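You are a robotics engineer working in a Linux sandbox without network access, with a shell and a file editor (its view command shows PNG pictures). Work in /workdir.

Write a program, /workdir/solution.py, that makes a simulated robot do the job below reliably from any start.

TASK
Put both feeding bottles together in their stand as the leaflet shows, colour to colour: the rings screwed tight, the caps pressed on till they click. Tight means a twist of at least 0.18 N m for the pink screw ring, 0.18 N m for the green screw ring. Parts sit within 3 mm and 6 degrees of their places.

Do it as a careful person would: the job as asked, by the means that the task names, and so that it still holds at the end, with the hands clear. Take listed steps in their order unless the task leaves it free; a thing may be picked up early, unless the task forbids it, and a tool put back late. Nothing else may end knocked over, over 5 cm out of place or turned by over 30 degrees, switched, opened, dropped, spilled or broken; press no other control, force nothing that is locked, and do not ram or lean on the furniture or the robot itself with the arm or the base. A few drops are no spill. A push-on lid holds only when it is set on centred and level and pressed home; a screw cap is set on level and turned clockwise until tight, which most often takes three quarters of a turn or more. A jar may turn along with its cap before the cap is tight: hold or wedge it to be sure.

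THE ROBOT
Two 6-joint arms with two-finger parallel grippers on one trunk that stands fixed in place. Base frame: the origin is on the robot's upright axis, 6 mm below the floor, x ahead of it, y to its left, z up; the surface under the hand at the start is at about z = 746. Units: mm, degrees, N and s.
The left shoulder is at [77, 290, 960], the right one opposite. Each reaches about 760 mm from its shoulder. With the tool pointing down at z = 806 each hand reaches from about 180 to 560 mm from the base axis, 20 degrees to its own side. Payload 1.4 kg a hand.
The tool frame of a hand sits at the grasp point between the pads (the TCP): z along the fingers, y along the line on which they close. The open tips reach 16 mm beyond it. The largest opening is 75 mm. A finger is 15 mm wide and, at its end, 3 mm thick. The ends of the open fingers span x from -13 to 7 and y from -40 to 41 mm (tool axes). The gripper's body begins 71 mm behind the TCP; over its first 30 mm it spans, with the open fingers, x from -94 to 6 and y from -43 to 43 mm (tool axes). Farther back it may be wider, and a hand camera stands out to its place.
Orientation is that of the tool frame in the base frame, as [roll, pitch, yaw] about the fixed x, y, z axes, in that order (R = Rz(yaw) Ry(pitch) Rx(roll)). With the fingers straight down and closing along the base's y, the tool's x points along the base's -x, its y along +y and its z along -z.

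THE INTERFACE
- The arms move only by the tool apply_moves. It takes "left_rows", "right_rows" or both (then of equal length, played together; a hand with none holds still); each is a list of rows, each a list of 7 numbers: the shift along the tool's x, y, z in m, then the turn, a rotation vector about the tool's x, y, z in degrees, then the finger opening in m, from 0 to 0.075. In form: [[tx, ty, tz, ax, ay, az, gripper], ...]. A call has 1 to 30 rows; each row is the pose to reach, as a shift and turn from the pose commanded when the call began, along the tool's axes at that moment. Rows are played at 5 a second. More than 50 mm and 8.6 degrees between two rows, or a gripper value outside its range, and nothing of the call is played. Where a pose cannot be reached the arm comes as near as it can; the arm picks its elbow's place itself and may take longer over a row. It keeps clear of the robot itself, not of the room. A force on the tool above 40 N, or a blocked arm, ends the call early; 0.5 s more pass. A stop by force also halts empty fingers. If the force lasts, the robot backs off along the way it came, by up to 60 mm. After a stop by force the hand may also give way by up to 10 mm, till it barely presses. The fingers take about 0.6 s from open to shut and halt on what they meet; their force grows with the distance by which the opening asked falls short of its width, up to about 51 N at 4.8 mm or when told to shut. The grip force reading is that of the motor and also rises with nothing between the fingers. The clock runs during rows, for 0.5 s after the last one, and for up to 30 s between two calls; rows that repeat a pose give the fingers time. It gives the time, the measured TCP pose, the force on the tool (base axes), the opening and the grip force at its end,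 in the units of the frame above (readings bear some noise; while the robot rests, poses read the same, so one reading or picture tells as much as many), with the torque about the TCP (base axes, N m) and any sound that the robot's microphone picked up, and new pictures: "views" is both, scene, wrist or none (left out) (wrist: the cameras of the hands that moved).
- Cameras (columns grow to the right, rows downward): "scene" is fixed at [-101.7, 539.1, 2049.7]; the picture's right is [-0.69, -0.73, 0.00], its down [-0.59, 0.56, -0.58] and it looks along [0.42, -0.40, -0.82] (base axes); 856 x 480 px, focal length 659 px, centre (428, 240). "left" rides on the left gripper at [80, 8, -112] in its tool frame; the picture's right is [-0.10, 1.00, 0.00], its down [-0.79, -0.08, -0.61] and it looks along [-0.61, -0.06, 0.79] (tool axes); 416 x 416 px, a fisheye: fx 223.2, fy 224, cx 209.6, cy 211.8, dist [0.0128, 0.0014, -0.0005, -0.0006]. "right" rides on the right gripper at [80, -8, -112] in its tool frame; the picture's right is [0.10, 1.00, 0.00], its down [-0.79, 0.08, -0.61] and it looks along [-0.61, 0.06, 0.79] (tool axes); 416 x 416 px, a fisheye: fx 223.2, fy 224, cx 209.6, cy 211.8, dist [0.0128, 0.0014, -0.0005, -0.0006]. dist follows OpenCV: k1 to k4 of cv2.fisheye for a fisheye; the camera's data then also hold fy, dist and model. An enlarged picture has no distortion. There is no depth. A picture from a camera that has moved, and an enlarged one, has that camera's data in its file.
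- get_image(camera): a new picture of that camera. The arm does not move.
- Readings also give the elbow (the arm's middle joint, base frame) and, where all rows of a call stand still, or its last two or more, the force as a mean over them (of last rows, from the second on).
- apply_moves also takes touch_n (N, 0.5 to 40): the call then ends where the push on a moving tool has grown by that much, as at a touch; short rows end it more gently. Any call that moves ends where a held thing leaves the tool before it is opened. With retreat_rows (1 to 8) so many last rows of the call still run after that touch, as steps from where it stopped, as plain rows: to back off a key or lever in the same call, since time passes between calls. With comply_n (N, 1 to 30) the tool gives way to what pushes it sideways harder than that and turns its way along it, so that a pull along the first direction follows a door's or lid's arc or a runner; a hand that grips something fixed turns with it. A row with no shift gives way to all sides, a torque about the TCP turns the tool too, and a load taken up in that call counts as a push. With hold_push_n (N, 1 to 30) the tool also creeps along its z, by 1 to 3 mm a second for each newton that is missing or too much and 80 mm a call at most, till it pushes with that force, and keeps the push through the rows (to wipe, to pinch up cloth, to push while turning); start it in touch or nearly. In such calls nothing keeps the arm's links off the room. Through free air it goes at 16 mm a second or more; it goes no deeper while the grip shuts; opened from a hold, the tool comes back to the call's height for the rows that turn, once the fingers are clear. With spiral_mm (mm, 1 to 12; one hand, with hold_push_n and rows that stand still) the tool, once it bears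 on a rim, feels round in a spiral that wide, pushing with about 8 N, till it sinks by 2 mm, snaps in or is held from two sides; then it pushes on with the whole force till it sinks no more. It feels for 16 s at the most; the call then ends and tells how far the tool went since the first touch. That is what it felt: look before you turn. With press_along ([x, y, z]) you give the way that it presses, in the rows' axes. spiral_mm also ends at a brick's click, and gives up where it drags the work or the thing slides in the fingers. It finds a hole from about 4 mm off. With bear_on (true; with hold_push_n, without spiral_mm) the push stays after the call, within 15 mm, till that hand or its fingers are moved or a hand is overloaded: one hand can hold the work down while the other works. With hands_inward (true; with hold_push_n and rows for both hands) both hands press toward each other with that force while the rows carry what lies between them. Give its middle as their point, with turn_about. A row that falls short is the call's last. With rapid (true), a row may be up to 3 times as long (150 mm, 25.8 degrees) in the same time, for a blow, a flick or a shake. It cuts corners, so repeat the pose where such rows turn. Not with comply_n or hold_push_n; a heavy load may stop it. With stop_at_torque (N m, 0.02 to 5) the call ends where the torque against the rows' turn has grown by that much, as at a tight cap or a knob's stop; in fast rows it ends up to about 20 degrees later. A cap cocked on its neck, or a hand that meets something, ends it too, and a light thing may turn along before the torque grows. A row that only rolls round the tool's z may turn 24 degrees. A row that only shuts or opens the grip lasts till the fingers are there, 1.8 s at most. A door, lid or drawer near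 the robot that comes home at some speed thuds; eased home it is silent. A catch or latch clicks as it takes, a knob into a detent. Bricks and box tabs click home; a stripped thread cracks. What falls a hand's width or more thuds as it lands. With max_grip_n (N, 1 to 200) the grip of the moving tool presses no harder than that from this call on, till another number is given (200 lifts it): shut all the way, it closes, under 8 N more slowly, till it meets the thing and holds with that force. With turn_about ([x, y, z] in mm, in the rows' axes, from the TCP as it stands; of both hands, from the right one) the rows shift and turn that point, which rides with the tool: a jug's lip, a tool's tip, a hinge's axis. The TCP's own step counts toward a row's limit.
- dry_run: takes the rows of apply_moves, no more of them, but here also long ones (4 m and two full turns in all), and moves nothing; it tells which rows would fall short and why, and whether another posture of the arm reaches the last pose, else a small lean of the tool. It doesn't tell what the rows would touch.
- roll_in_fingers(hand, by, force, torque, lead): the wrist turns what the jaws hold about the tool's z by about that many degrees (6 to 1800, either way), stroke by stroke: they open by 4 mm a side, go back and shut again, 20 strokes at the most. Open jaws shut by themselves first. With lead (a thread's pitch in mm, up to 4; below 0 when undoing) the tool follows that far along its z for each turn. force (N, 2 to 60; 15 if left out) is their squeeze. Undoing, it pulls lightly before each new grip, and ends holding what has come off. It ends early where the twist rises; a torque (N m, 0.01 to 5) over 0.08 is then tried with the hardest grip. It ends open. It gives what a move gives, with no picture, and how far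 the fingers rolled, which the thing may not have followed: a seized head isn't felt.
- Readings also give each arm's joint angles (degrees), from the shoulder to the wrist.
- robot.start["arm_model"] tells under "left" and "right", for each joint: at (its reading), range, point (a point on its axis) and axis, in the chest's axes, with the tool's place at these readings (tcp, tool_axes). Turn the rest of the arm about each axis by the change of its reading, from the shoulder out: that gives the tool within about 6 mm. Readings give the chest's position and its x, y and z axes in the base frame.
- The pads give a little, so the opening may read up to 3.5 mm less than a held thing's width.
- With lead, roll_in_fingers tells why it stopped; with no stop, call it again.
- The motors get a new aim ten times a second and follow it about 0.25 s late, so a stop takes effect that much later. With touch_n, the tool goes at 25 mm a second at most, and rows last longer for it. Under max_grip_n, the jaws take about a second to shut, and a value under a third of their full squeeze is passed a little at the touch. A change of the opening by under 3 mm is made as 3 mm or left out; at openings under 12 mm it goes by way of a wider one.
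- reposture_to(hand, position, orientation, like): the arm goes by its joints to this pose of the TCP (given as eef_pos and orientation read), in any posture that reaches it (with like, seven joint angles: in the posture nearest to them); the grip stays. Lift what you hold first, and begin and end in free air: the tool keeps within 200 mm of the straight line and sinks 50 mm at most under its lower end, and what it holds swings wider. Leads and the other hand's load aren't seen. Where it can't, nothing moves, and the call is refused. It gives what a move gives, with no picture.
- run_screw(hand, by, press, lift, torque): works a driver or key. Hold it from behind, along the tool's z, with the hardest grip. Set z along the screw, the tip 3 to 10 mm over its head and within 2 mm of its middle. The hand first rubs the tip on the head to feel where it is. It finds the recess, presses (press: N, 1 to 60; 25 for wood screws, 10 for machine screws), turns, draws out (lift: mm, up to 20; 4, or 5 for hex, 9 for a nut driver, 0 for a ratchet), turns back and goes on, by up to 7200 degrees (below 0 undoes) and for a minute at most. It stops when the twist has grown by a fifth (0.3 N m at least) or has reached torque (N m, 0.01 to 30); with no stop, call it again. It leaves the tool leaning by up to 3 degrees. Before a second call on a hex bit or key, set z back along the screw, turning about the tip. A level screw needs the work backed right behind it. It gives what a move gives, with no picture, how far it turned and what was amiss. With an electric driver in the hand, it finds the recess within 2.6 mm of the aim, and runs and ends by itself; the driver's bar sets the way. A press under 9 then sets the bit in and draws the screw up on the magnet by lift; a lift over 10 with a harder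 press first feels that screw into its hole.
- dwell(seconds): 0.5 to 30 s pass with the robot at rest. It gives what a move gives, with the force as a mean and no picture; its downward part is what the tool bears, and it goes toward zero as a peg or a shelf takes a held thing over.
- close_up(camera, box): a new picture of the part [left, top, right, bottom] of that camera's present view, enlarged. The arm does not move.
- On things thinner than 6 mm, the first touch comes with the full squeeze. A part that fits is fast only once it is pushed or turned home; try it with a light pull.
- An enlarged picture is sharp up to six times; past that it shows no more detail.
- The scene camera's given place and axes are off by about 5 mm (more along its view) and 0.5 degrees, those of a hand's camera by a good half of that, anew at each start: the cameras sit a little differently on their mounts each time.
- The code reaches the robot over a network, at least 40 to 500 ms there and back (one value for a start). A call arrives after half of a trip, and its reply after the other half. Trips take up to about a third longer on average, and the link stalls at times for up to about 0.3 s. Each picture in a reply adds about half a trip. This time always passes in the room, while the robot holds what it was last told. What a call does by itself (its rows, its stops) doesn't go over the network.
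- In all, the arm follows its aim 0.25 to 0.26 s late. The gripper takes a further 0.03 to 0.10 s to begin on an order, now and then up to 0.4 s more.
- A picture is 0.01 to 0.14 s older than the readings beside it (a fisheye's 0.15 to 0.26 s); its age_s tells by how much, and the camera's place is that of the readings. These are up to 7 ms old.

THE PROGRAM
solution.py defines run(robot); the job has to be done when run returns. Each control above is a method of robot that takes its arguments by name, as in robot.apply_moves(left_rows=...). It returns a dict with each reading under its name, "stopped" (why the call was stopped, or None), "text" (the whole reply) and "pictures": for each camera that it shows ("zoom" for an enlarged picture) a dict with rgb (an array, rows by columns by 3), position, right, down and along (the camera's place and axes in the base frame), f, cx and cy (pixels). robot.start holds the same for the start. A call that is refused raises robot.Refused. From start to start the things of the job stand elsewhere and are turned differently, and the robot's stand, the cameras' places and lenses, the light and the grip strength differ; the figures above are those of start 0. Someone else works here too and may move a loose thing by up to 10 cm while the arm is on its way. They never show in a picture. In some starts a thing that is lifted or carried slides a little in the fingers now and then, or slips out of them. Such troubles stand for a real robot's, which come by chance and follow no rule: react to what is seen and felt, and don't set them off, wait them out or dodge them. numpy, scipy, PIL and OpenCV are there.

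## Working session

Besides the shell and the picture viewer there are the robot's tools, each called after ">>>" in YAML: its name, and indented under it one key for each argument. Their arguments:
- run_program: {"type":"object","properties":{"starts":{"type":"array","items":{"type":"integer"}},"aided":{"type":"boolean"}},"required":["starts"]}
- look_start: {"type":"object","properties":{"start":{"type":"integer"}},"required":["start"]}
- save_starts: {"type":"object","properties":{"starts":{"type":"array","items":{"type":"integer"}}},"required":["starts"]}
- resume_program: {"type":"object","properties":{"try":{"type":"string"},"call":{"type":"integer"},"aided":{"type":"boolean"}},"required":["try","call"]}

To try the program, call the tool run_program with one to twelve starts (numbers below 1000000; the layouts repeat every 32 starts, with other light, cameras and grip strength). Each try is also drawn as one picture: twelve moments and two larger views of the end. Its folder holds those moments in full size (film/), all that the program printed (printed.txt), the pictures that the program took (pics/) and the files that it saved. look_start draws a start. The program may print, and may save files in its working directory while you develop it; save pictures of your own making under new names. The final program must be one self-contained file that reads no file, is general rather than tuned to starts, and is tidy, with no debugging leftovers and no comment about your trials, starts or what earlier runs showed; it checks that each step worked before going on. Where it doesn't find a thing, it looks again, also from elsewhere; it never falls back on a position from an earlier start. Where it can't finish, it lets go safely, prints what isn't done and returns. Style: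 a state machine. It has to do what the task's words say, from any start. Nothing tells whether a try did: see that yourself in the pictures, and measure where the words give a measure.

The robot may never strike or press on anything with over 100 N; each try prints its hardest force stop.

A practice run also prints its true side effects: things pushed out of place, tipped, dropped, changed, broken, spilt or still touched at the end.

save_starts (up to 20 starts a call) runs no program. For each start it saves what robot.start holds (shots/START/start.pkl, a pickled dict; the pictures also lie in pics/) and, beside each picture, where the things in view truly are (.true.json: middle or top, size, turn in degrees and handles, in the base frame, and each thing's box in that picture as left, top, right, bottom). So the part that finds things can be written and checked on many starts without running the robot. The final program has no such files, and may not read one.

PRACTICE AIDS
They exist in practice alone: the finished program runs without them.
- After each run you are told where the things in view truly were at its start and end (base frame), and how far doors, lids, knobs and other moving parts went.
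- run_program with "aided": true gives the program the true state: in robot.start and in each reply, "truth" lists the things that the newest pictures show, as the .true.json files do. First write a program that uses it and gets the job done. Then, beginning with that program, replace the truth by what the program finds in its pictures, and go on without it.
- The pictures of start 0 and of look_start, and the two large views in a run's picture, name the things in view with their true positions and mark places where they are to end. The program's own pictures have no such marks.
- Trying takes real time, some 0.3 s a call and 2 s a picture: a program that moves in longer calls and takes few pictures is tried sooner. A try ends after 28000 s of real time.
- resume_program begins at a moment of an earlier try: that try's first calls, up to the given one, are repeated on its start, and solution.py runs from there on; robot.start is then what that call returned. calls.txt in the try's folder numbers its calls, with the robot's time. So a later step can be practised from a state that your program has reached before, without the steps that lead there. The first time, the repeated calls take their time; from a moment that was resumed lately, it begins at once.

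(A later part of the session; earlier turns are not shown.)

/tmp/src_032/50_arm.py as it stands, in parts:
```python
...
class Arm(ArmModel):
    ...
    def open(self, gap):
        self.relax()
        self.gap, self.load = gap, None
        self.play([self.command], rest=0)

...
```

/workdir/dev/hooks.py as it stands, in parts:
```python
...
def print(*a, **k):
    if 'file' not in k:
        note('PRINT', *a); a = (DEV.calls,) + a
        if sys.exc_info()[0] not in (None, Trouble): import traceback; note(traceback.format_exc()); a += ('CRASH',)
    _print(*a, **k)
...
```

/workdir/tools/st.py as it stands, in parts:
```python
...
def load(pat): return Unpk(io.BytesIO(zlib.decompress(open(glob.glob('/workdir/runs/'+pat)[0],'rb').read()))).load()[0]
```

>>> save_starts:
  starts: [32,64,96,128,160,34,66,98,130,162,33,65,97,129,161,35,67,99,131,163]

```text
shots/32: start.pkl, pics/000_scene.true.json, pics/000_right.true.json, pics/000_left.true.json
shots/64: start.pkl, pics/000_scene.true.json, pics/000_right.true.json, pics/000_left.true.json
shots/96: start.pkl, pics/000_scene.true.json, pics/000_right.true.json, pics/000_left.true.json
shots/128: start.pkl, pics/000_scene.true.json, pics/000_right.true.json, pics/000_left.true.json
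shots/160: start.pkl, pics/000_scene.true.json, pics/000_right.true.json, pics/000_left.true.json
shots/34: start.pkl, pics/000_scene.true.json, pics/000_right.true.json, pics/000_left.true.json
shots/66: start.pkl, pics/000_scene.true.json, pics/000_right.true.json, pics/000_left.true.json
shots/98: start.pkl, pics/000_scene.true.json, pics/000_right.true.json, pics/000_left.true.json
shots/130: start.pkl, pics/000_scene.true.json, pics/000_right.true.json, pics/000_left.true.json
shots/162: start.pkl, pics/000_scene.true.json, pics/000_right.true.json, pics/000_left.true.json
shots/33: start.pkl, pics/000_scene.true.json, pics/000_right.true.json, pics/000_left.true.json
shots/65: start.pkl, pics/000_scene.true.json, pics/000_right.true.json, pics/000_left.true.json
shots/97: start.pkl, pics/000_scene.true.json, pics/000_right.true.json, pics/000_left.true.json
shots/129: start.pkl, pics/000_scene.true.json, pics/000_right.true.json, pics/000_left.true.json
shots/161: start.pkl, pics/000_scene.true.json, pics/000_right.true.json, pics/000_left.true.json
shots/35: start.pkl, pics/000_scene.true.json, pics/000_right.true.json, pics/000_left.true.json
shots/67: start.pkl, pics/000_scene.true.json, pics/000_right.true.json, pics/000_left.true.json
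shots/99: start.pkl, pics/000_scene.true.json, pics/000_right.true.json, pics/000_left.true.json
shots/131: start.pkl, pics/000_scene.true.json, pics/000_right.true.json, pics/000_left.true.json
shots/163: start.pkl, pics/000_scene.true.json, pics/000_right.true.json, pics/000_left.true.json
```

```bash
cd /workdir && cat tools/layouts.py; python3 - <<'EOF'
import json,glob
for l in (0,1,2,3):
    for n in range(l,170,32):
        T={}
        for f in glob.glob(f'shots/{n}/pics/*.true.json'):
            for t in json.load(open(f))['things']: T[t['name']]=t
        print(n,[(k.split()[-1],T[k]['centre'],T[k]['yaw']) for k in ('beech bottle stand','leaflet') if k in T])
EOF
```

```text
import sys,json;sys.path.insert(0,'tools')
from campose import *
out={}
for s in range(32):
    st=pickle.load(open(f'shots/{s}/start.pkl','rb'));T={}
    for c in ('scene','left','right'):
        d=json.load(open(f'shots/{s}/pics/000_{c}.true.json'));d=d['things'] if isinstance(d,dict) else d
        for t in d: T[t['name'],tuple(t['centre'])]=t
    pics=[Picture(p,place(p),tint(p['rgb'])) for p in st['pictures'].values()];line=[]
    for t in T.values():
        c=np.array(t['centre']);k=t['name'].split()[-1];sh=min(([60,300],[60,-300]),key=lambda b:norm(c[:2]-b));r=norm(c[:2]-sh)
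        if k=='tube':
            f=max((fit_shape(pic,SHAPES[k],'blue',pose(turn(Z*a)@turn(Y*82.3),c)@shift(-56*Z),[14,14,14,3,3,12]) for pic in pics if pic.shows(pic.project(c)) for a in range(0,360,20)),key=lambda f:f.support*f.seen)
            t['head']=heading(f.pose[:3,2])
            if r>480: line.append('tube r%d rel %d (%.2f, yaw %d head %d)'%(r,(t['head']-heading(c[:2]-sh)+180)%360-180,f.support*f.seen,t['yaw'],t['head']))
        elif k in SHAPES and r>590: line.append('%s %d'%(k,r))
    print(s,len(T),*line);out[s]=list(T.values())
pickle.dump(out,open('shots/layouts.pkl','wb'))
0 [('stand', [494.0, -19.0, 764.0], -14.0)]
32 [('stand', [494.0, -19.0, 762.0], -14.0)]
64 [('stand', [494.0, -19.0, 756.0], -14.0)]
96 [('stand', [494.0, -19.0, 761.0], -14.0)]
128 [('stand', [494.0, -19.0, 761.0], -14.0)]
160 [('stand', [494.0, -19.0, 748.0], -14.0)]
1 [('stand', [485.0, 131.0, 766.0], -70.0)]
33 [('stand', [435.0, 130.0, 761.0], -70.0)]
65 [('stand', [485.0, 131.0, 765.0], -70.0)]
97 [('stand', [485.0, 131.0, 767.0], -70.0)]
129 [('stand', [485.0, 131.0, 765.0], -70.0)]
161 [('stand', [435.0, 130.0, 758.0], -70.0), ('leaflet', [710.0, 10.0, 872.0], -91.0)]
2 [('stand', [533.0, 84.0, 762.0], 7.0)]
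34 [('stand', [452.0, -52.0, 749.0], 7.0)]
66 [('stand', [533.0, 84.0, 754.0], 7.0)]
98 [('stand', [533.0, 84.0, 768.0], 7.0)]
130 [('stand', [452.0, -52.0, 749.0], 7.0), ('leaflet', [703.0, -275.0, 864.0], -101.0)]
162 [('stand', [533.0, 84.0, 760.0], 7.0)]
3 [('stand', [570.0, -186.0, 765.0], -68.0)]
35 [('stand', [554.0, -87.0, 758.0], -68.0)]
67 [('stand', [570.0, -186.0, 752.0], -68.0)]
99 [('stand', [570.0, -186.0, 763.0], -68.0)]
131 [('stand', [554.0, -88.0, 756.0], -68.0)]
163 [('stand', [554.0, -87.0, 755.0], -68.0)]
```

>>> save_starts:
  starts: [36,37,38,39,40,41,42,43,44,45,46,47,48,49,50,51,52,53,54,55]

```text
shots/36: start.pkl, pics/000_scene.true.json, pics/000_right.true.json, pics/000_left.true.json
shots/37: start.pkl, pics/000_scene.true.json, pics/000_right.true.json, pics/000_left.true.json
shots/38: start.pkl, pics/000_scene.true.json, pics/000_right.true.json, pics/000_left.true.json
shots/39: start.pkl, pics/000_scene.true.json, pics/000_right.true.json, pics/000_left.true.json
shots/40: start.pkl, pics/000_scene.true.json, pics/000_right.true.json, pics/000_left.true.json
shots/41: start.pkl, pics/000_scene.true.json, pics/000_right.true.json, pics/000_left.true.json
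shots/42: start.pkl, pics/000_scene.true.json, pics/000_right.true.json, pics/000_left.true.json
shots/43: start.pkl, pics/000_scene.true.json, pics/000_right.true.json, pics/000_left.true.json
shots/44: start.pkl, pics/000_scene.true.json, pics/000_right.true.json, pics/000_left.true.json
shots/45: start.pkl, pics/000_scene.true.json, pics/000_right.true.json, pics/000_left.true.json
shots/46: start.pkl, pics/000_scene.true.json, pics/000_right.true.json, pics/000_left.true.json
shots/47: start.pkl, pics/000_scene.true.json, pics/000_right.true.json, pics/000_left.true.json
shots/48: start.pkl, pics/000_scene.true.json, pics/000_right.true.json, pics/000_left.true.json
shots/49: start.pkl, pics/000_scene.true.json, pics/000_right.true.json, pics/000_left.true.json
shots/50: start.pkl, pics/000_scene.true.json, pics/000_right.true.json, pics/000_left.true.json
shots/51: start.pkl, pics/000_scene.true.json, pics/000_right.true.json, pics/000_left.true.json
shots/52: start.pkl, pics/000_scene.true.json, pics/000_right.true.json, pics/000_left.true.json
shots/53: start.pkl, pics/000_scene.true.json, pics/000_right.true.json, pics/000_left.true.json
shots/54: start.pkl, pics/000_scene.true.json, pics/000_right.true.json, pics/000_left.true.json
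shots/55: start.pkl, pics/000_scene.true.json, pics/000_right.true.json, pics/000_left.true.json
```

>>> save_starts:
  starts: [56,57,58,59,60,61,62,63,68,69,70,71,72,73,74,75,76,77,78,79]

```text
shots/56: start.pkl, pics/000_scene.true.json, pics/000_right.true.json, pics/000_left.true.json
shots/57: start.pkl, pics/000_scene.true.json, pics/000_right.true.json, pics/000_left.true.json
shots/58: start.pkl, pics/000_scene.true.json, pics/000_right.true.json, pics/000_left.true.json
shots/59: start.pkl, pics/000_scene.true.json, pics/000_right.true.json, pics/000_left.true.json
shots/60: start.pkl, pics/000_scene.true.json, pics/000_right.true.json, pics/000_left.true.json
shots/61: start.pkl, pics/000_scene.true.json, pics/000_right.true.json, pics/000_left.true.json
shots/62: start.pkl, pics/000_scene.true.json, pics/000_right.true.json, pics/000_left.true.json
shots/63: start.pkl, pics/000_scene.true.json, pics/000_right.true.json, pics/000_left.true.json
shots/68: start.pkl, pics/000_scene.true.json, pics/000_right.true.json, pics/000_left.true.json
shots/69: start.pkl, pics/000_scene.true.json, pics/000_right.true.json, pics/000_left.true.json
shots/70: start.pkl, pics/000_scene.true.json, pics/000_right.true.json, pics/000_left.true.json
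shots/71: start.pkl, pics/000_scene.true.json, pics/000_right.true.json, pics/000_left.true.json
shots/72: start.pkl, pics/000_scene.true.json, pics/000_right.true.json, pics/000_left.true.json
shots/73: start.pkl, pics/000_scene.true.json, pics/000_right.true.json, pics/000_left.true.json
shots/74: start.pkl, pics/000_scene.true.json, pics/000_right.true.json, pics/000_left.true.json
shots/75: start.pkl, pics/000_scene.true.json, pics/000_right.true.json, pics/000_left.true.json
shots/76: start.pkl, pics/000_scene.true.json, pics/000_right.true.json, pics/000_left.true.json
shots/77: start.pkl, pics/000_scene.true.json, pics/000_right.true.json, pics/000_left.true.json
shots/78: start.pkl, pics/000_scene.true.json, pics/000_right.true.json, pics/000_left.true.json
shots/79: start.pkl, pics/000_scene.true.json, pics/000_right.true.json, pics/000_left.true.json
```

>>> save_starts:
  starts: [80,81,82,83,84,85,86,87,88,89,90,91,92,93,94,95,100,101,102,103]

```text
shots/80: start.pkl, pics/000_scene.true.json, pics/000_right.true.json, pics/000_left.true.json
shots/81: start.pkl, pics/000_scene.true.json, pics/000_right.true.json, pics/000_left.true.json
shots/82: start.pkl, pics/000_scene.true.json, pics/000_right.true.json, pics/000_left.true.json
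shots/83: start.pkl, pics/000_scene.true.json, pics/000_right.true.json, pics/000_left.true.json
shots/84: start.pkl, pics/000_scene.true.json, pics/000_right.true.json, pics/000_left.true.json
shots/85: start.pkl, pics/000_scene.true.json, pics/000_right.true.json, pics/000_left.true.json
shots/86: start.pkl, pics/000_scene.true.json, pics/000_right.true.json, pics/000_left.true.json
shots/87: start.pkl, pics/000_scene.true.json, pics/000_right.true.json, pics/000_left.true.json
shots/88: start.pkl, pics/000_scene.true.json, pics/000_right.true.json, pics/000_left.true.json
shots/89: start.pkl, pics/000_scene.true.json, pics/000_right.true.json, pics/000_left.true.json
shots/90: start.pkl, pics/000_scene.true.json, pics/000_right.true.json, pics/000_left.true.json
shots/91: start.pkl, pics/000_scene.true.json, pics/000_right.true.json, pics/000_left.true.json
shots/92: start.pkl, pics/000_scene.true.json, pics/000_right.true.json, pics/000_left.true.json
shots/93: start.pkl, pics/000_scene.true.json, pics/000_right.true.json, pics/000_left.true.json
shots/94: start.pkl, pics/000_scene.true.json, pics/000_right.true.json, pics/000_left.true.json
shots/95: start.pkl, pics/000_scene.true.json, pics/000_right.true.json, pics/000_left.true.json
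shots/100: start.pkl, pics/000_scene.true.json, pics/000_right.true.json, pics/000_left.true.json
shots/101: start.pkl, pics/000_scene.true.json, pics/000_right.true.json, pics/000_left.true.json
shots/102: start.pkl, pics/000_scene.true.json, pics/000_right.true.json, pics/000_left.true.json
shots/103: start.pkl, pics/000_scene.true.json, pics/000_right.true.json, pics/000_left.true.json
```

>>> save_starts:
  starts: [104,105,106,107,108,109,110,111,112,113,114,115,116,117,118,119,120,121,122,123]

```text
shots/104: start.pkl, pics/000_scene.true.json, pics/000_right.true.json, pics/000_left.true.json
shots/105: start.pkl, pics/000_scene.true.json, pics/000_right.true.json, pics/000_left.true.json
shots/106: start.pkl, pics/000_scene.true.json, pics/000_right.true.json, pics/000_left.true.json
shots/107: start.pkl, pics/000_scene.true.json, pics/000_right.true.json, pics/000_left.true.json
shots/108: start.pkl, pics/000_scene.true.json, pics/000_right.true.json, pics/000_left.true.json
shots/109: start.pkl, pics/000_scene.true.json, pics/000_right.true.json, pics/000_left.true.json
shots/110: start.pkl, pics/000_scene.true.json, pics/000_right.true.json, pics/000_left.true.json
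shots/111: start.pkl, pics/000_scene.true.json, pics/000_right.true.json, pics/000_left.true.json
shots/112: start.pkl, pics/000_scene.true.json, pics/000_right.true.json, pics/000_left.true.json
shots/113: start.pkl, pics/000_scene.true.json, pics/000_right.true.json, pics/000_left.true.json
shots/114: start.pkl, pics/000_scene.true.json, pics/000_right.true.json, pics/000_left.true.json
shots/115: start.pkl, pics/000_scene.true.json, pics/000_right.true.json, pics/000_left.true.json
shots/116: start.pkl, pics/000_scene.true.json, pics/000_right.true.json, pics/000_left.true.json
shots/117: start.pkl, pics/000_scene.true.json, pics/000_right.true.json, pics/000_left.true.json
shots/118: start.pkl, pics/000_scene.true.json, pics/000_right.true.json, pics/000_left.true.json
shots/119: start.pkl, pics/000_scene.true.json, pics/000_right.true.json, pics/000_left.true.json
shots/120: start.pkl, pics/000_scene.true.json, pics/000_right.true.json, pics/000_left.true.json
shots/121: start.pkl, pics/000_scene.true.json, pics/000_right.true.json, pics/000_left.true.json
shots/122: start.pkl, pics/000_scene.true.json, pics/000_right.true.json, pics/000_left.true.json
shots/123: start.pkl, pics/000_scene.true.json, pics/000_right.true.json, pics/000_left.true.json
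```

>>> save_starts:
  starts: [124,125,126,127,132,133,134,135,136,137,138,139,140,141,142,143,144,145,146,147]

```text
shots/124: start.pkl, pics/000_scene.true.json, pics/000_right.true.json, pics/000_left.true.json
shots/125: start.pkl, pics/000_scene.true.json, pics/000_right.true.json, pics/000_left.true.json
shots/126: start.pkl, pics/000_scene.true.json, pics/000_right.true.json, pics/000_left.true.json
shots/127: start.pkl, pics/000_scene.true.json, pics/000_right.true.json, pics/000_left.true.json
shots/132: start.pkl, pics/000_scene.true.json, pics/000_right.true.json, pics/000_left.true.json
shots/133: start.pkl, pics/000_scene.true.json, pics/000_right.true.json, pics/000_left.true.json
shots/134: start.pkl, pics/000_scene.true.json, pics/000_right.true.json, pics/000_left.true.json
shots/135: start.pkl, pics/000_scene.true.json, pics/000_right.true.json, pics/000_left.true.json
shots/136: start.pkl, pics/000_scene.true.json, pics/000_right.true.json, pics/000_left.true.json
shots/137: start.pkl, pics/000_scene.true.json, pics/000_right.true.json, pics/000_left.true.json
shots/138: start.pkl, pics/000_scene.true.json, pics/000_right.true.json, pics/000_left.true.json
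shots/139: start.pkl, pics/000_scene.true.json, pics/000_right.true.json, pics/000_left.true.json
shots/140: start.pkl, pics/000_scene.true.json, pics/000_right.true.json, pics/000_left.true.json
shots/141: start.pkl, pics/000_scene.true.json, pics/000_right.true.json, pics/000_left.true.json
shots/142: start.pkl, pics/000_scene.true.json, pics/000_right.true.json, pics/000_left.true.json
shots/143: start.pkl, pics/000_scene.true.json, pics/000_right.true.json, pics/000_left.true.json
shots/144: start.pkl, pics/000_scene.true.json, pics/000_right.true.json, pics/000_left.true.json
shots/145: start.pkl, pics/000_scene.true.json, pics/000_right.true.json, pics/000_left.true.json
shots/146: start.pkl, pics/000_scene.true.json, pics/000_right.true.json, pics/000_left.true.json
shots/147: start.pkl, pics/000_scene.true.json, pics/000_right.true.json, pics/000_left.true.json
```

```bash
cd /workdir && cat > tools/variants.py <<'EOF'
import json,glob,pickle,os,copy,numpy as np
L=pickle.load(open('shots/layouts.pkl','rb'));new=[]
for l in range(32):
    base=np.array(L[l][0]['centre']);seen={(0,0):[l]}
    for n in range(l+32,170,32):
        if not os.path.exists(f'shots/{n}'): continue
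        t=next(t for f in glob.glob(f'shots/{n}/pics/*.true.json') for t in json.load(open(f))['things'] if 'stand' in t['name'])
        d=t['centre']-base;assert abs(t['yaw']-L[l][0]['yaw'])<2,(n,t['yaw'],L[l][0]['yaw'])
        k=next((k for k in seen if np.hypot(*(d[:2]-k))<4),None)
        if k: seen[k].append(n);continue
        seen[tuple(map(int,d[:2]))]=[n];L[n]=copy.deepcopy(L[l]);new.append(n)
        for t in L[n]:
            t['centre']=list(t['centre']+d)
            if 'foot_top_z' in t: t['foot_top_z']=[z+d[2] for z in t['foot_top_z']]
    print(l,len(L[l]),' '.join(f'{k}{v}'.replace(' ','') for k,v in seen.items()))
pickle.dump(L,open('shots/layouts.pkl','wb'));print(*new)
EOF
python3 tools/variants.py; cat tools/planall.sh
```

```text
0 12 (0,0)[0,32,64,96,128,160]
1 12 (0,0)[1,65,97,129] (-50,-1)[33,161]
2 11 (0,0)[2,66,98,162] (-81,-136)[34,130]
3 12 (0,0)[3,67,99] (-16,99)[35,131,163]
4 12 (0,0)[4,68] (-4,-100)[36,100,132]
5 13 (0,0)[5,37,69,101,133]
6 12 (0,0)[6,38,70,102,134]
7 12 (0,0)[7,39,71,103,135]
8 12 (0,0)[8,72,104,136] (-103,-45)[40]
9 11 (0,0)[9,105,137] (-100,4)[41,73]
10 11 (0,0)[10,42] (10,49)[74,106,138]
11 12 (0,0)[11,43,75,107,139]
12 12 (0,0)[12,44,76,108,140]
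13 13 (0,0)[13,45,77,109,141]
14 12 (0,0)[14,46,78,110,142]
15 12 (0,0)[15,47,79] (-8,100)[111] (53,-46)[143]
16 11 (0,0)[16,80,144] (45,-55)[48,112]
17 12 (0,0)[17,113] (-74,84)[49,81,145]
18 13 (0,0)[18,114,146] (98,151)[50,82]
19 12 (0,0)[19,51,115] (-56,42)[83,147]
20 12 (0,0)[20,52,84,116]
21 13 (0,0)[21,53,85,117]
22 12 (0,0)[22] (45,-55)[54,86,118]
23 12 (0,0)[23] (58,-243)[55,87,119]
24 12 (0,0)[24,56,88,120]
25 11 (0,0)[25,57,121] (-50,3)[89]
26 13 (0,0)[26,58] (131,181)[90,122]
27 12 (0,0)[27,59,91,123]
28 11 (0,0)[28,124] (-11,-199)[60] (-102,-44)[92]
29 13 (0,0)[29,61,93,125]
30 12 (0,0)[30,62,94] (-1,-50)[126]
31 12 (0,0)[31,63,95,127]
33 34 35 36 40 41 74 111 143 48 49 50 83 54 55 89 90 60 92 126
export OMP_NUM_THREADS=1 OPENBLAS_NUM_THREADS=1; cd /workdir; (python3 tools/plan0.py $(seq 0 15) > /tmp/a.txt 2>&1 &  python3 tools/plan0.py $(seq 16 31) > /tmp/b.txt 2>&1; wait); cat /tmp/a.txt /tmp/b.txt | sed -E 's/ (bo|te|ca|tu|ri)[LR]-?[0-9]+:[1-9]\b//g'
```

```bash
cd /workdir && cat > tools/planall.sh <<'EOF'
export OMP_NUM_THREADS=1 OPENBLAS_NUM_THREADS=1; cd /workdir; echo "$@" | xargs -n 1 -P 2 python3 tools/plan0.py 2>&1 | sort -n | sed -E 's/ (bo|te|ca|tu|ri)[LR]-?[0-9]+:[1-9]\b//g; s/ \[[0-9]+ -?[0-9]+ \[[^]]*\][^]]*\]//g'
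EOF
time bash tools/planall.sh 33 34 35 36 40 41 74 111 143 48 49 50 83 54 55 89 90 60 92 126
```

```text
33 tuL105>:10 riR40:10 19s
34 tuL-55:18 14s
35 tuL105>:9 tuL115>:11 riL45:10 28s
36 tuL-65>:12 19s
40 tuL115>:10 19s
41 tuL-65>:8 17s
48 8s
49 teL-10:11 riL-10>:13 32s
50 tuL105>:9 riR25>:14 caR40>:9 36s
54 tuL135>:38 17s
55 tuL-95>:9 riR40:11 18s
60 tuL-65>:8 tuL115>:21 20s
74 tuL-65>:8 tuL115>:14 riR40:17 41s
83 riL15>:13 30s
89 13s
90 tuR-65>:11 **tube FAIL [774. 170. 761.]** riR20>:12 caR15>:7 28s
92 tuL-105>:9 tuL115>:11 23s
111 8s
126 14s
143 7s
real	3m30.573s
user	6m46.922s
sys	0m5.876s
```

>>> run_program:
  starts: [90,54,50,74,60,49,83,55,36,48,143,66]
  aided: true

```text
start 90: the program ran to its end; ended at 326 s after 187 calls; force stops 0; side effects: none; picture: runs/041_start90/film.png
truly, at the start (base frame, mm): beech bottle stand middle [490.0, 292.0, 767.0], turned 78.0 degrees; pink feeding bottle middle [479.0, -13.0, 812.0], turned 23.0 degrees; blue vent tube middle [600.0, -61.0, 762.0], turned -63.0 degrees; amber teat middle [403.0, -108.0, 769.0], turned -157.0 degrees; green feeding bottle middle [477.0, 83.0, 812.0], turned 112.0 degrees; blue vent tube middle [774.0, 170.0, 762.0], turned 165.0 degrees; amber teat middle [333.0, -60.0, 769.0], turned 16.0 degrees; pink screw ring middle [391.0, 116.0, 761.0], turned -86.0 degrees; pink teat cap middle [464.0, -397.0, 774.0], turned 3.0 degrees; green screw ring middle [576.0, -297.0, 761.0], turned -152.0 degrees; green teat cap middle [388.0, -189.0, 774.0], turned -139.0 degrees; white draining block middle [654.0, 296.0, 767.0], turned -99.0 degrees
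truly, at the end (base frame, mm): beech bottle stand middle [490.0, 293.0, 767.0], turned 78.0 degrees; pink feeding bottle middle [478.0, 242.0, 820.0], turned 96.0 degrees; blue vent tube middle [479.0, 242.0, 841.0], turned -153.0 degrees; amber teat middle [403.0, -108.0, 769.0], turned -157.0 degrees; green feeding bottle middle [500.0, 343.0, 820.0], turned 150.0 degrees; blue vent tube middle [774.0, 170.0, 762.0], turned 165.0 degrees; amber teat middle [333.0, -60.0, 769.0], turned 16.0 degrees; pink screw ring middle [391.0, 116.0, 761.0], turned -86.0 degrees; pink teat cap middle [464.0, -397.0, 774.0], turned 3.0 degrees; green screw ring middle [576.0, -297.0, 761.0], turned -152.0 degrees; green teat cap middle [388.0, -189.0, 774.0], turned -139.0 degrees
44 lift: stopped in row 7 (left hand): the held thing left the tool; the commanded pose is now the measured one
170 choose: no way was found to handle a tube
173 choose: no way was found to handle a tube
176 choose: no way was found to handle a tube
179 choose: no way was found to handle a tube
182 choose: no way was found to handle a tube
187 Not done: the tube step of the green bottle, the teat step of the pink bottle, the teat step of the green bottle, the ring step of the pink bottle, the ring step of the green bottle, the cap step of the pink bottle, the cap step of the green bottle

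start 54: the program ran to its end; ended at 1194 s after 542 calls; force stops 0; side effects: none; picture: runs/041_start54/film.png
truly, at the start (base frame, mm): beech bottle stand middle [507.0, -104.0, 749.0], turned -19.0 degrees; pink feeding bottle middle [645.0, -319.0, 794.0], turned -110.0 degrees; blue vent tube middle [456.0, 166.0, 743.0], turned -136.0 degrees; amber teat middle [747.0, -340.0, 751.0], turned -127.0 degrees; green feeding bottle middle [466.0, 287.0, 794.0], turned 29.0 degrees; blue vent tube middle [708.0, 202.0, 743.0], turned 85.0 degrees; amber teat middle [422.0, 51.0, 751.0], turned -27.0 degrees; pink screw ring middle [508.0, 59.0, 743.0], turned -145.0 degrees; pink teat cap middle [543.0, -313.0, 756.0], turned 79.0 degrees; green screw ring middle [343.0, -423.0, 743.0], turned -150.0 degrees; green teat cap middle [668.0, 11.0, 756.0], turned 119.0 degrees
truly, at the end (base frame, mm): beech bottle stand middle [506.0, -104.0, 749.0], turned -19.0 degrees; pink feeding bottle middle [458.0, -88.0, 802.0], turned 71.0 degrees; blue vent tube middle [458.0, -88.0, 823.0], turned -75.0 degrees; amber teat middle [556.0, -122.0, 891.0], turned 106.0 degrees; green feeding bottle middle [556.0, -122.0, 802.0], turned -108.0 degrees; blue vent tube middle [556.0, -121.0, 823.0], turned -44.0 degrees; pink screw ring middle [458.0, -88.0, 864.0], turned -126.0 degrees; pink teat cap middle [458.0, -88.0, 894.0], turned 110.0 degrees; green screw ring middle [556.0, -122.0, 864.0], turned -15.0 degrees; green teat cap middle [556.0, -122.0, 894.0], turned 101.0 degrees
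542 Both bottles are put together in their stand.

start 50: the program ran to its end; ended at 1098 s after 579 calls; force stops 0; side effects: none; picture: runs/041_start50/film.png
truly, at the start (base frame, mm): beech bottle stand middle [524.0, 95.0, 761.0], turned 44.0 degrees; pink feeding bottle middle [613.0, -185.0, 806.0], turned 34.0 degrees; blue vent tube middle [378.0, 377.0, 755.0], turned 8.0 degrees; amber teat middle [456.0, -78.0, 763.0], turned 102.0 degrees; green feeding bottle middle [546.0, 254.0, 806.0], turned -92.0 degrees; blue vent tube middle [479.0, 451.0, 755.0], turned 113.0 degrees; amber teat middle [351.0, 135.0, 763.0], turned -31.0 degrees; pink screw ring middle [515.0, 337.0, 755.0], turned 37.0 degrees; pink teat cap middle [487.0, -197.0, 768.0], turned -106.0 degrees; green screw ring middle [508.0, -278.0, 755.0], turned 147.0 degrees; green teat cap middle [639.0, -69.0, 768.0], turned 85.0 degrees; white draining block middle [604.0, 381.0, 761.0], turned -89.0 degrees
truly, at the end (base frame, mm): beech bottle stand middle [523.0, 96.0, 761.0], turned 43.0 degrees; pink feeding bottle middle [485.0, 61.0, 814.0], turned -27.0 degrees; blue vent tube middle [559.0, 132.0, 835.0], turned -13.0 degrees; green feeding bottle middle [560.0, 131.0, 814.0], turned -151.0 degrees; blue vent tube middle [485.0, 61.0, 835.0], turned -15.0 degrees; amber teat middle [559.0, 132.0, 903.0], turned -142.0 degrees; pink screw ring middle [485.0, 61.0, 877.0], turned 101.0 degrees; pink teat cap middle [485.0, 61.0, 906.0], turned -23.0 degrees; green screw ring middle [560.0, 131.0, 877.0], turned 166.0 degrees; green teat cap middle [560.0, 131.0, 906.0], turned 159.0 degrees; white draining block middle [604.0, 381.0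, 761.0], turned -89.0 degrees
579 Both bottles are put together in their stand.

start 74: the program ran to its end; ended at 1081 s after 616 calls; force stops 0; side effects: none; picture: runs/041_start74/film.png
truly, at the start (base frame, mm): beech bottle stand middle [563.0, -72.0, 760.0], turned 50.0 degrees; pink feeding bottle middle [487.0, -438.0, 805.0], turned -41.0 degrees; blue vent tube middle [520.0, 238.0, 754.0], turned -45.0 degrees; amber teat middle [350.0, -209.0, 762.0], turned 170.0 degrees; green feeding bottle middle [371.0, 54.0, 805.0], turned -144.0 degrees; blue vent tube middle [613.0, 141.0, 754.0], turned 125.0 degrees; amber teat middle [393.0, 251.0, 762.0], turned -42.0 degrees; pink screw ring middle [393.0, -115.0, 754.0], turned -111.0 degrees; pink teat cap middle [521.0, -318.0, 767.0], turned -13.0 degrees; green screw ring middle [377.0, -361.0, 754.0], turned -177.0 degrees; green teat cap middle [627.0, -258.0, 767.0], turned -132.0 degrees
truly, at the end (base frame, mm): beech bottle stand middle [563.0, -72.0, 760.0], turned 49.0 degrees; pink feeding bottle middle [529.0, -111.0, 813.0], turned -80.0 degrees; blue vent tube middle [529.0, -111.0, 834.0], turned -59.0 degrees; amber teat middle [528.0, -111.0, 902.0], turned -20.0 degrees; green feeding bottle middle [597.0, -33.0, 813.0], turned 63.0 degrees; blue vent tube middle [597.0, -33.0, 834.0], turned -99.0 degrees; amber teat middle [597.0, -33.0, 902.0], turned 167.0 degrees; pink screw ring middle [529.0, -111.0, 876.0], turned 16.0 degrees; pink teat cap middle [529.0, -111.0, 905.0], turned -34.0 degrees; green screw ring middle [597.0, -33.0, 876.0], turned -7.0 degrees; green teat cap middle [597.0, -33.0, 905.0], turned -123.0 degrees
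616 Both bottles are put together in their stand.

start 60: the program ran to its end; ended at 1017 s after 574 calls; force stops 0; side effects: none; picture: runs/041_start60/film.png
truly, at the start (base frame, mm): beech bottle stand middle [526.0, -195.0, 767.0], turned 7.0 degrees; pink feeding bottle middle [701.0, -602.0, 812.0], turned 12.0 degrees; blue vent tube middle [341.0, 59.0, 761.0], turned -164.0 degrees; amber teat middle [374.0, -229.0, 769.0], turned 127.0 degrees; green feeding bottle middle [722.0, 89.0, 812.0], turned 150.0 degrees; blue vent tube middle [589.0, -43.0, 761.0], turned 10.0 degrees; amber teat middle [487.0, -70.0, 769.0], turned 60.0 degrees; pink screw ring middle [458.0, 195.0, 761.0], turned 120.0 degrees; pink teat cap middle [406.0, -442.0, 774.0], turned 147.0 degrees; green screw ring middle [376.0, -563.0, 761.0], turned 156.0 degrees; green teat cap middle [655.0, -372.0, 774.0], turned -90.0 degrees; white draining block middle [584.0, 93.0, 767.0], turned -93.0 degrees
truly, at the end (base frame, mm): beech bottle stand middle [525.0, -195.0, 767.0], turned 8.0 degrees; pink feeding bottle middle [475.0, -201.0, 820.0], turned -45.0 degrees; blue vent tube middle [474.0, -201.0, 841.0], turned -13.0 degrees; green feeding bottle middle [577.0, -188.0, 820.0], turned -2.0 degrees; blue vent tube middle [577.0, -188.0, 841.0], turned 147.0 degrees; pink screw ring middle [475.0, -201.0, 882.0], turned -133.0 degrees; pink teat cap middle [475.0, -201.0, 912.0], turned -115.0 degrees; green screw ring middle [577.0, -188.0, 882.0], turned -161.0 degrees; green teat cap middle [577.0, -188.0, 912.0], turned -42.0 degrees; clear dome cover middle [584.0, 714.0, 798.0], turned -93.0 degrees
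574 Both bottles are put together in their stand.

start 49: the program ran to its end; ended at 1084 s after 539 calls; force stops 0; side effects: none; picture: runs/041_start49/film.png
truly, at the start (base frame, mm): beech bottle stand middle [440.0, 94.0, 752.0], turned 15.0 degrees; pink feeding bottle middle [431.0, -45.0, 797.0], turned -162.0 degrees; blue vent tube middle [469.0, 410.0, 747.0], turned 56.0 degrees; amber teat middle [638.0, -267.0, 754.0], turned 144.0 degrees; green feeding bottle middle [416.0, 202.0, 797.0], turned 158.0 degrees; blue vent tube middle [264.0, 231.0, 747.0], turned 99.0 degrees; amber teat middle [197.0, 133.0, 754.0], turned -49.0 degrees; pink screw ring middle [300.0, 326.0, 746.0], turned -38.0 degrees; pink teat cap middle [409.0, -295.0, 759.0], turned -30.0 degrees; green screw ring middle [291.0, 63.0, 746.0], turned 14.0 degrees; green teat cap middle [557.0, -123.0, 759.0], turned -85.0 degrees; white draining block middle [381.0, 386.0, 752.0], turned -75.0 degrees; leaflet middle [690.0, 37.0, 867.0], turned -77.0 degrees
truly, at the end (base frame, mm): beech bottle stand middle [439.0, 94.0, 752.0], turned 14.0 degrees; pink feeding bottle middle [390.0, 81.0, 805.0], turned 140.0 degrees; green feeding bottle middle [489.0, 107.0, 805.0], turned -6.0 degrees; pink screw ring middle [390.0, 81.0, 868.0], turned -50.0 degrees; pink teat cap middle [390.0, 81.0, 898.0], turned 64.0 degrees; green screw ring middle [489.0, 107.0, 868.0], turned 79.0 degrees; green teat cap middle [489.0, 107.0, 898.0], turned -70.0 degrees; white draining block middle [381.0, 386.0, 752.0], turned -75.0 degrees
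539 Both bottles are put together in their stand.

start 83: the program ran to its end; ended at 1088 s after 522 calls; force stops 0; side effects: none; picture: runs/041_start83/film.png
truly, at the start (base frame, mm): beech bottle stand middle [492.0, -69.0, 754.0], turned 114.0 degrees; pink feeding bottle middle [572.0, 166.0, 799.0], turned -160.0 degrees; blue vent tube middle [583.0, 374.0, 749.0], turned -99.0 degrees; amber teat middle [462.0, -277.0, 756.0], turned 129.0 degrees; green feeding bottle middle [382.0, 81.0, 799.0], turned 8.0 degrees; blue vent tube middle [370.0, 238.0, 748.0], turned 177.0 degrees; amber teat middle [287.0, 190.0, 756.0], turned 96.0 degrees; pink screw ring middle [349.0, 375.0, 748.0], turned 121.0 degrees; pink teat cap middle [476.0, -383.0, 761.0], turned 72.0 degrees; green screw ring middle [351.0, -283.0, 748.0], turned -179.0 degrees; green teat cap middle [607.0, -284.0, 761.0], turned -120.0 degrees; white draining block middle [454.0, 351.0, 754.0], turned -82.0 degrees
truly, at the end (base frame, mm): beech bottle stand middle [488.0, -66.0, 754.0], turned 113.0 degrees; pink feeding bottle middle [509.0, -113.0, 807.0], turned 129.0 degrees; blue vent tube middle [467.0, -19.0, 828.0], turned -99.0 degrees; green feeding bottle middle [468.0, -19.0, 807.0], turned -75.0 degrees; blue vent tube middle [509.0, -113.0, 828.0], turned 17.0 degrees; amber teat middle [467.0, -20.0, 896.0], turned -14.0 degrees; pink screw ring middle [509.0, -113.0, 870.0], turned 90.0 degrees; pink teat cap middle [509.0, -113.0, 900.0], turned 56.0 degrees; green screw ring middle [468.0, -19.0, 870.0], turned -94.0 degrees; green teat cap middle [468.0, -19.0, 900.0], turned -96.0 degrees; white draining block middle [454.0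, 351.0, 754.0], turned -82.0 degrees
522 Both bottles are put together in their stand.

start 55: the program ran to its end; ended at 1087 s after 624 calls; force stops 0; side effects: none; picture: runs/041_start55/film.png
truly, at the start (base frame, mm): beech bottle stand middle [516.0, -57.0, 763.0], turned 7.0 degrees; pink feeding bottle middle [498.0, -311.0, 808.0], turned 163.0 degrees; blue vent tube middle [331.0, 12.0, 757.0], turned -122.0 degrees; amber teat middle [494.0, -399.0, 765.0], turned -164.0 degrees; green feeding bottle middle [627.0, -185.0, 808.0], turned 171.0 degrees; blue vent tube middle [339.0, 160.0, 757.0], turned 162.0 degrees; amber teat middle [571.0, 161.0, 765.0], turned 54.0 degrees; pink screw ring middle [370.0, -89.0, 757.0], turned -167.0 degrees; pink teat cap middle [405.0, -240.0, 770.0], turned 49.0 degrees; green screw ring middle [312.0, -253.0, 757.0], turned -93.0 degrees; green teat cap middle [483.0, -206.0, 770.0], turned -81.0 degrees; white draining block middle [435.0, 233.0, 763.0], turned -77.0 degrees
truly, at the end (base frame, mm): beech bottle stand middle [514.0, -58.0, 763.0], turned 7.0 degrees; pink feeding bottle middle [462.0, -65.0, 816.0], turned 75.0 degrees; blue vent tube middle [566.0, -51.0, 837.0], turned 67.0 degrees; green feeding bottle middle [567.0, -51.0, 816.0], turned 90.0 degrees; blue vent tube middle [462.0, -65.0, 837.0], turned -77.0 degrees; pink screw ring middle [462.0, -65.0, 879.0], turned -68.0 degrees; pink teat cap middle [462.0, -65.0, 908.0], turned 27.0 degrees; green screw ring middle [567.0, -51.0, 879.0], turned 40.0 degrees; green teat cap middle [567.0, -51.0, 908.0], turned -94.0 degrees; clear dome cover middle [257.0, 828.0, 794.0], turned -77.0 degrees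; white draining block middle [435.0, 233.0, 763.0], turned -77.0 degrees
241 check: the amber teat does not sit in its place
624 Both bottles are put together in their stand.

start 36: the program ran to its end; ended at 921 s after 526 calls; force stops 0; side effects: none; picture: runs/041_start36/film.png
truly, at the start (base frame, mm): beech bottle stand middle [549.0, -149.0, 752.0], turned -93.0 degrees; pink feeding bottle middle [322.0, -97.0, 797.0], turned -142.0 degrees; blue vent tube middle [362.0, 261.0, 746.0], turned -149.0 degrees; amber teat middle [455.0, -10.0, 754.0], turned -152.0 degrees; green feeding bottle middle [467.0, 93.0, 797.0], turned 109.0 degrees; blue vent tube middle [583.0, 33.0, 746.0], turned -67.0 degrees; amber teat middle [630.0, 191.0, 754.0], turned 156.0 degrees; pink screw ring middle [343.0, 61.0, 746.0], turned -128.0 degrees; pink teat cap middle [371.0, -264.0, 759.0], turned 167.0 degrees; green screw ring middle [615.0, -317.0, 746.0], turned 25.0 degrees; green teat cap middle [473.0, -372.0, 759.0], turned 177.0 degrees; white draining block middle [538.0, 257.0, 752.0], turned -92.0 degrees
truly, at the end (base frame, mm): beech bottle stand middle [547.0, -149.0, 752.0], turned -93.0 degrees; pink feeding bottle middle [549.0, -98.0, 805.0], turned 33.0 degrees; blue vent tube middle [549.0, -98.0, 826.0], turned -36.0 degrees; amber teat middle [545.0, -201.0, 894.0], turned 63.0 degrees; green feeding bottle middle [545.0, -201.0, 805.0], turned -80.0 degrees; blue vent tube middle [545.0, -200.0, 826.0], turned 5.0 degrees; amber teat middle [550.0, -98.0, 894.0], turned 19.0 degrees; pink screw ring middle [549.0, -98.0, 868.0], turned -109.0 degrees; pink teat cap middle [549.0, -98.0, 898.0],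 turned -94.0 degrees; green screw ring middle [545.0, -201.0, 868.0], turned 53.0 degrees; green teat cap middle [545.0, -201.0, 898.0], turned 153.0 degrees
526 Both bottles are put together in their stand.

start 48: the program ran to its end; ended at 950 s after 478 calls; force stops 0; side effects: none; picture: runs/041_start48/film.png
truly, at the start (base frame, mm): beech bottle stand middle [450.0, -28.0, 753.0], turned -134.0 degrees; pink feeding bottle middle [485.0, -319.0, 798.0], turned 43.0 degrees; blue vent tube middle [497.0, 361.0, 747.0], turned -16.0 degrees; amber teat middle [570.0, -415.0, 755.0], turned -15.0 degrees; green feeding bottle middle [506.0, 174.0, 798.0], turned -179.0 degrees; blue vent tube middle [639.0, -143.0, 747.0], turned -80.0 degrees; amber teat middle [476.0, 245.0, 755.0], turned 81.0 degrees; pink screw ring middle [691.0, 144.0, 746.0], turned -176.0 degrees; pink teat cap middle [366.0, -334.0, 760.0], turned -162.0 degrees; green screw ring middle [363.0, -213.0, 746.0], turned -50.0 degrees; green teat cap middle [600.0, -268.0, 760.0], turned -146.0 degrees
truly, at the end (base frame, mm): beech bottle stand middle [449.0, -28.0, 753.0], turned -134.0 degrees; pink feeding bottle middle [486.0, 10.0, 806.0], turned -54.0 degrees; blue vent tube middle [485.0, 10.0, 827.0], turned -115.0 degrees; green feeding bottle middle [413.0, -66.0, 806.0], turned 131.0 degrees; blue vent tube middle [412.0, -65.0, 827.0], turned -4.0 degrees; pink screw ring middle [486.0, 10.0, 868.0], turned -79.0 degrees; pink teat cap middle [486.0, 10.0, 898.0], turned 154.0 degrees; green screw ring middle [413.0, -66.0, 868.0], turned 176.0 degrees; green teat cap middle [413.0, -66.0, 898.0], turned -109.0 degrees
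478 Both bottles are put together in their stand.

start 143: the program ran to its end; ended at 919 s after 527 calls; force stops 0; side effects: none; picture: runs/041_start143/film.png
truly, at the start (base frame, mm): beech bottle stand middle [489.0, -45.0, 763.0], turned -83.0 degrees; pink feeding bottle middle [657.0, -212.0, 808.0], turned 75.0 degrees; blue vent tube middle [449.0, 237.0, 758.0], turned -159.0 degrees; amber teat middle [390.0, -58.0, 765.0], turned -175.0 degrees; green feeding bottle middle [626.0, 150.0, 808.0], turned 8.0 degrees; blue vent tube middle [423.0, 133.0, 758.0], turned -95.0 degrees; amber teat middle [586.0, 58.0, 765.0], turned -77.0 degrees; pink screw ring middle [331.0, 272.0, 757.0], turned 145.0 degrees; pink teat cap middle [571.0, -314.0, 770.0], turned 85.0 degrees; green screw ring middle [502.0, -231.0, 757.0], turned -64.0 degrees; green teat cap middle [616.0, -66.0, 770.0], turned 132.0 degrees; white draining block middle [558.0, 265.0, 763.0], turned -86.0 degrees
truly, at the end (base frame, mm): beech bottle stand middle [488.0, -45.0, 763.0], turned -83.0 degrees; pink feeding bottle middle [480.0, 7.0, 816.0], turned 49.0 degrees; blue vent tube middle [480.0, 7.0, 837.0], turned -11.0 degrees; amber teat middle [480.0, 6.0, 905.0], turned 102.0 degrees; green feeding bottle middle [494.0, -97.0, 816.0], turned -106.0 degrees; blue vent tube middle [494.0, -98.0, 837.0], turned 103.0 degrees; amber teat middle [494.0, -98.0, 905.0], turned 116.0 degrees; pink screw ring middle [480.0, 7.0, 879.0], turned -176.0 degrees; pink teat cap middle [480.0, 7.0, 909.0], turned 123.0 degrees; green screw ring middle [494.0, -97.0, 879.0], turned 43.0 degrees; green teat cap middle [494.0, -97.0, 909.0], turned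 128.0 degrees
527 Both bottles are put together in their stand.

start 66: the program ran to its end; ended at 1188 s after 651 calls; force stops 0; side effects: none; picture: runs/041_start66/film.png
truly, at the start (base frame, mm): beech bottle stand middle [533.0, 84.0, 754.0], turned 7.0 degrees; pink feeding bottle middle [290.0, -87.0, 799.0], turned -93.0 degrees; blue vent tube middle [464.0, 324.0, 748.0], turned -56.0 degrees; amber teat middle [563.0, -138.0, 756.0], turned -97.0 degrees; green feeding bottle middle [627.0, -66.0, 799.0], turned 18.0 degrees; blue vent tube middle [740.0, 268.0, 748.0], turned -157.0 degrees; amber teat middle [467.0, 217.0, 756.0], turned -91.0 degrees; pink screw ring middle [381.0, -30.0, 748.0], turned 95.0 degrees; pink teat cap middle [478.0, -96.0, 761.0], turned 175.0 degrees; green screw ring middle [324.0, -386.0, 748.0], turned 86.0 degrees; green teat cap middle [492.0, -274.0, 761.0], turned 73.0 degrees
truly, at the end (base frame, mm): beech bottle stand middle [532.0, 85.0, 754.0], turned 6.0 degrees; pink feeding bottle middle [480.0, 80.0, 807.0], turned -159.0 degrees; green feeding bottle middle [584.0, 89.0, 807.0], turned -60.0 degrees; blue vent tube middle [584.0, 90.0, 828.0], turned 98.0 degrees; pink screw ring middle [480.0, 80.0, 870.0], turned 144.0 degrees; pink teat cap middle [480.0, 80.0, 899.0], turned -169.0 degrees; green screw ring middle [584.0, 89.0, 870.0], turned 72.0 degrees; green teat cap middle [584.0, 89.0, 899.0], turned 168.0 degrees
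116 choose: no way was found to handle a tube
651 Both bottles are put together in their stand.
```

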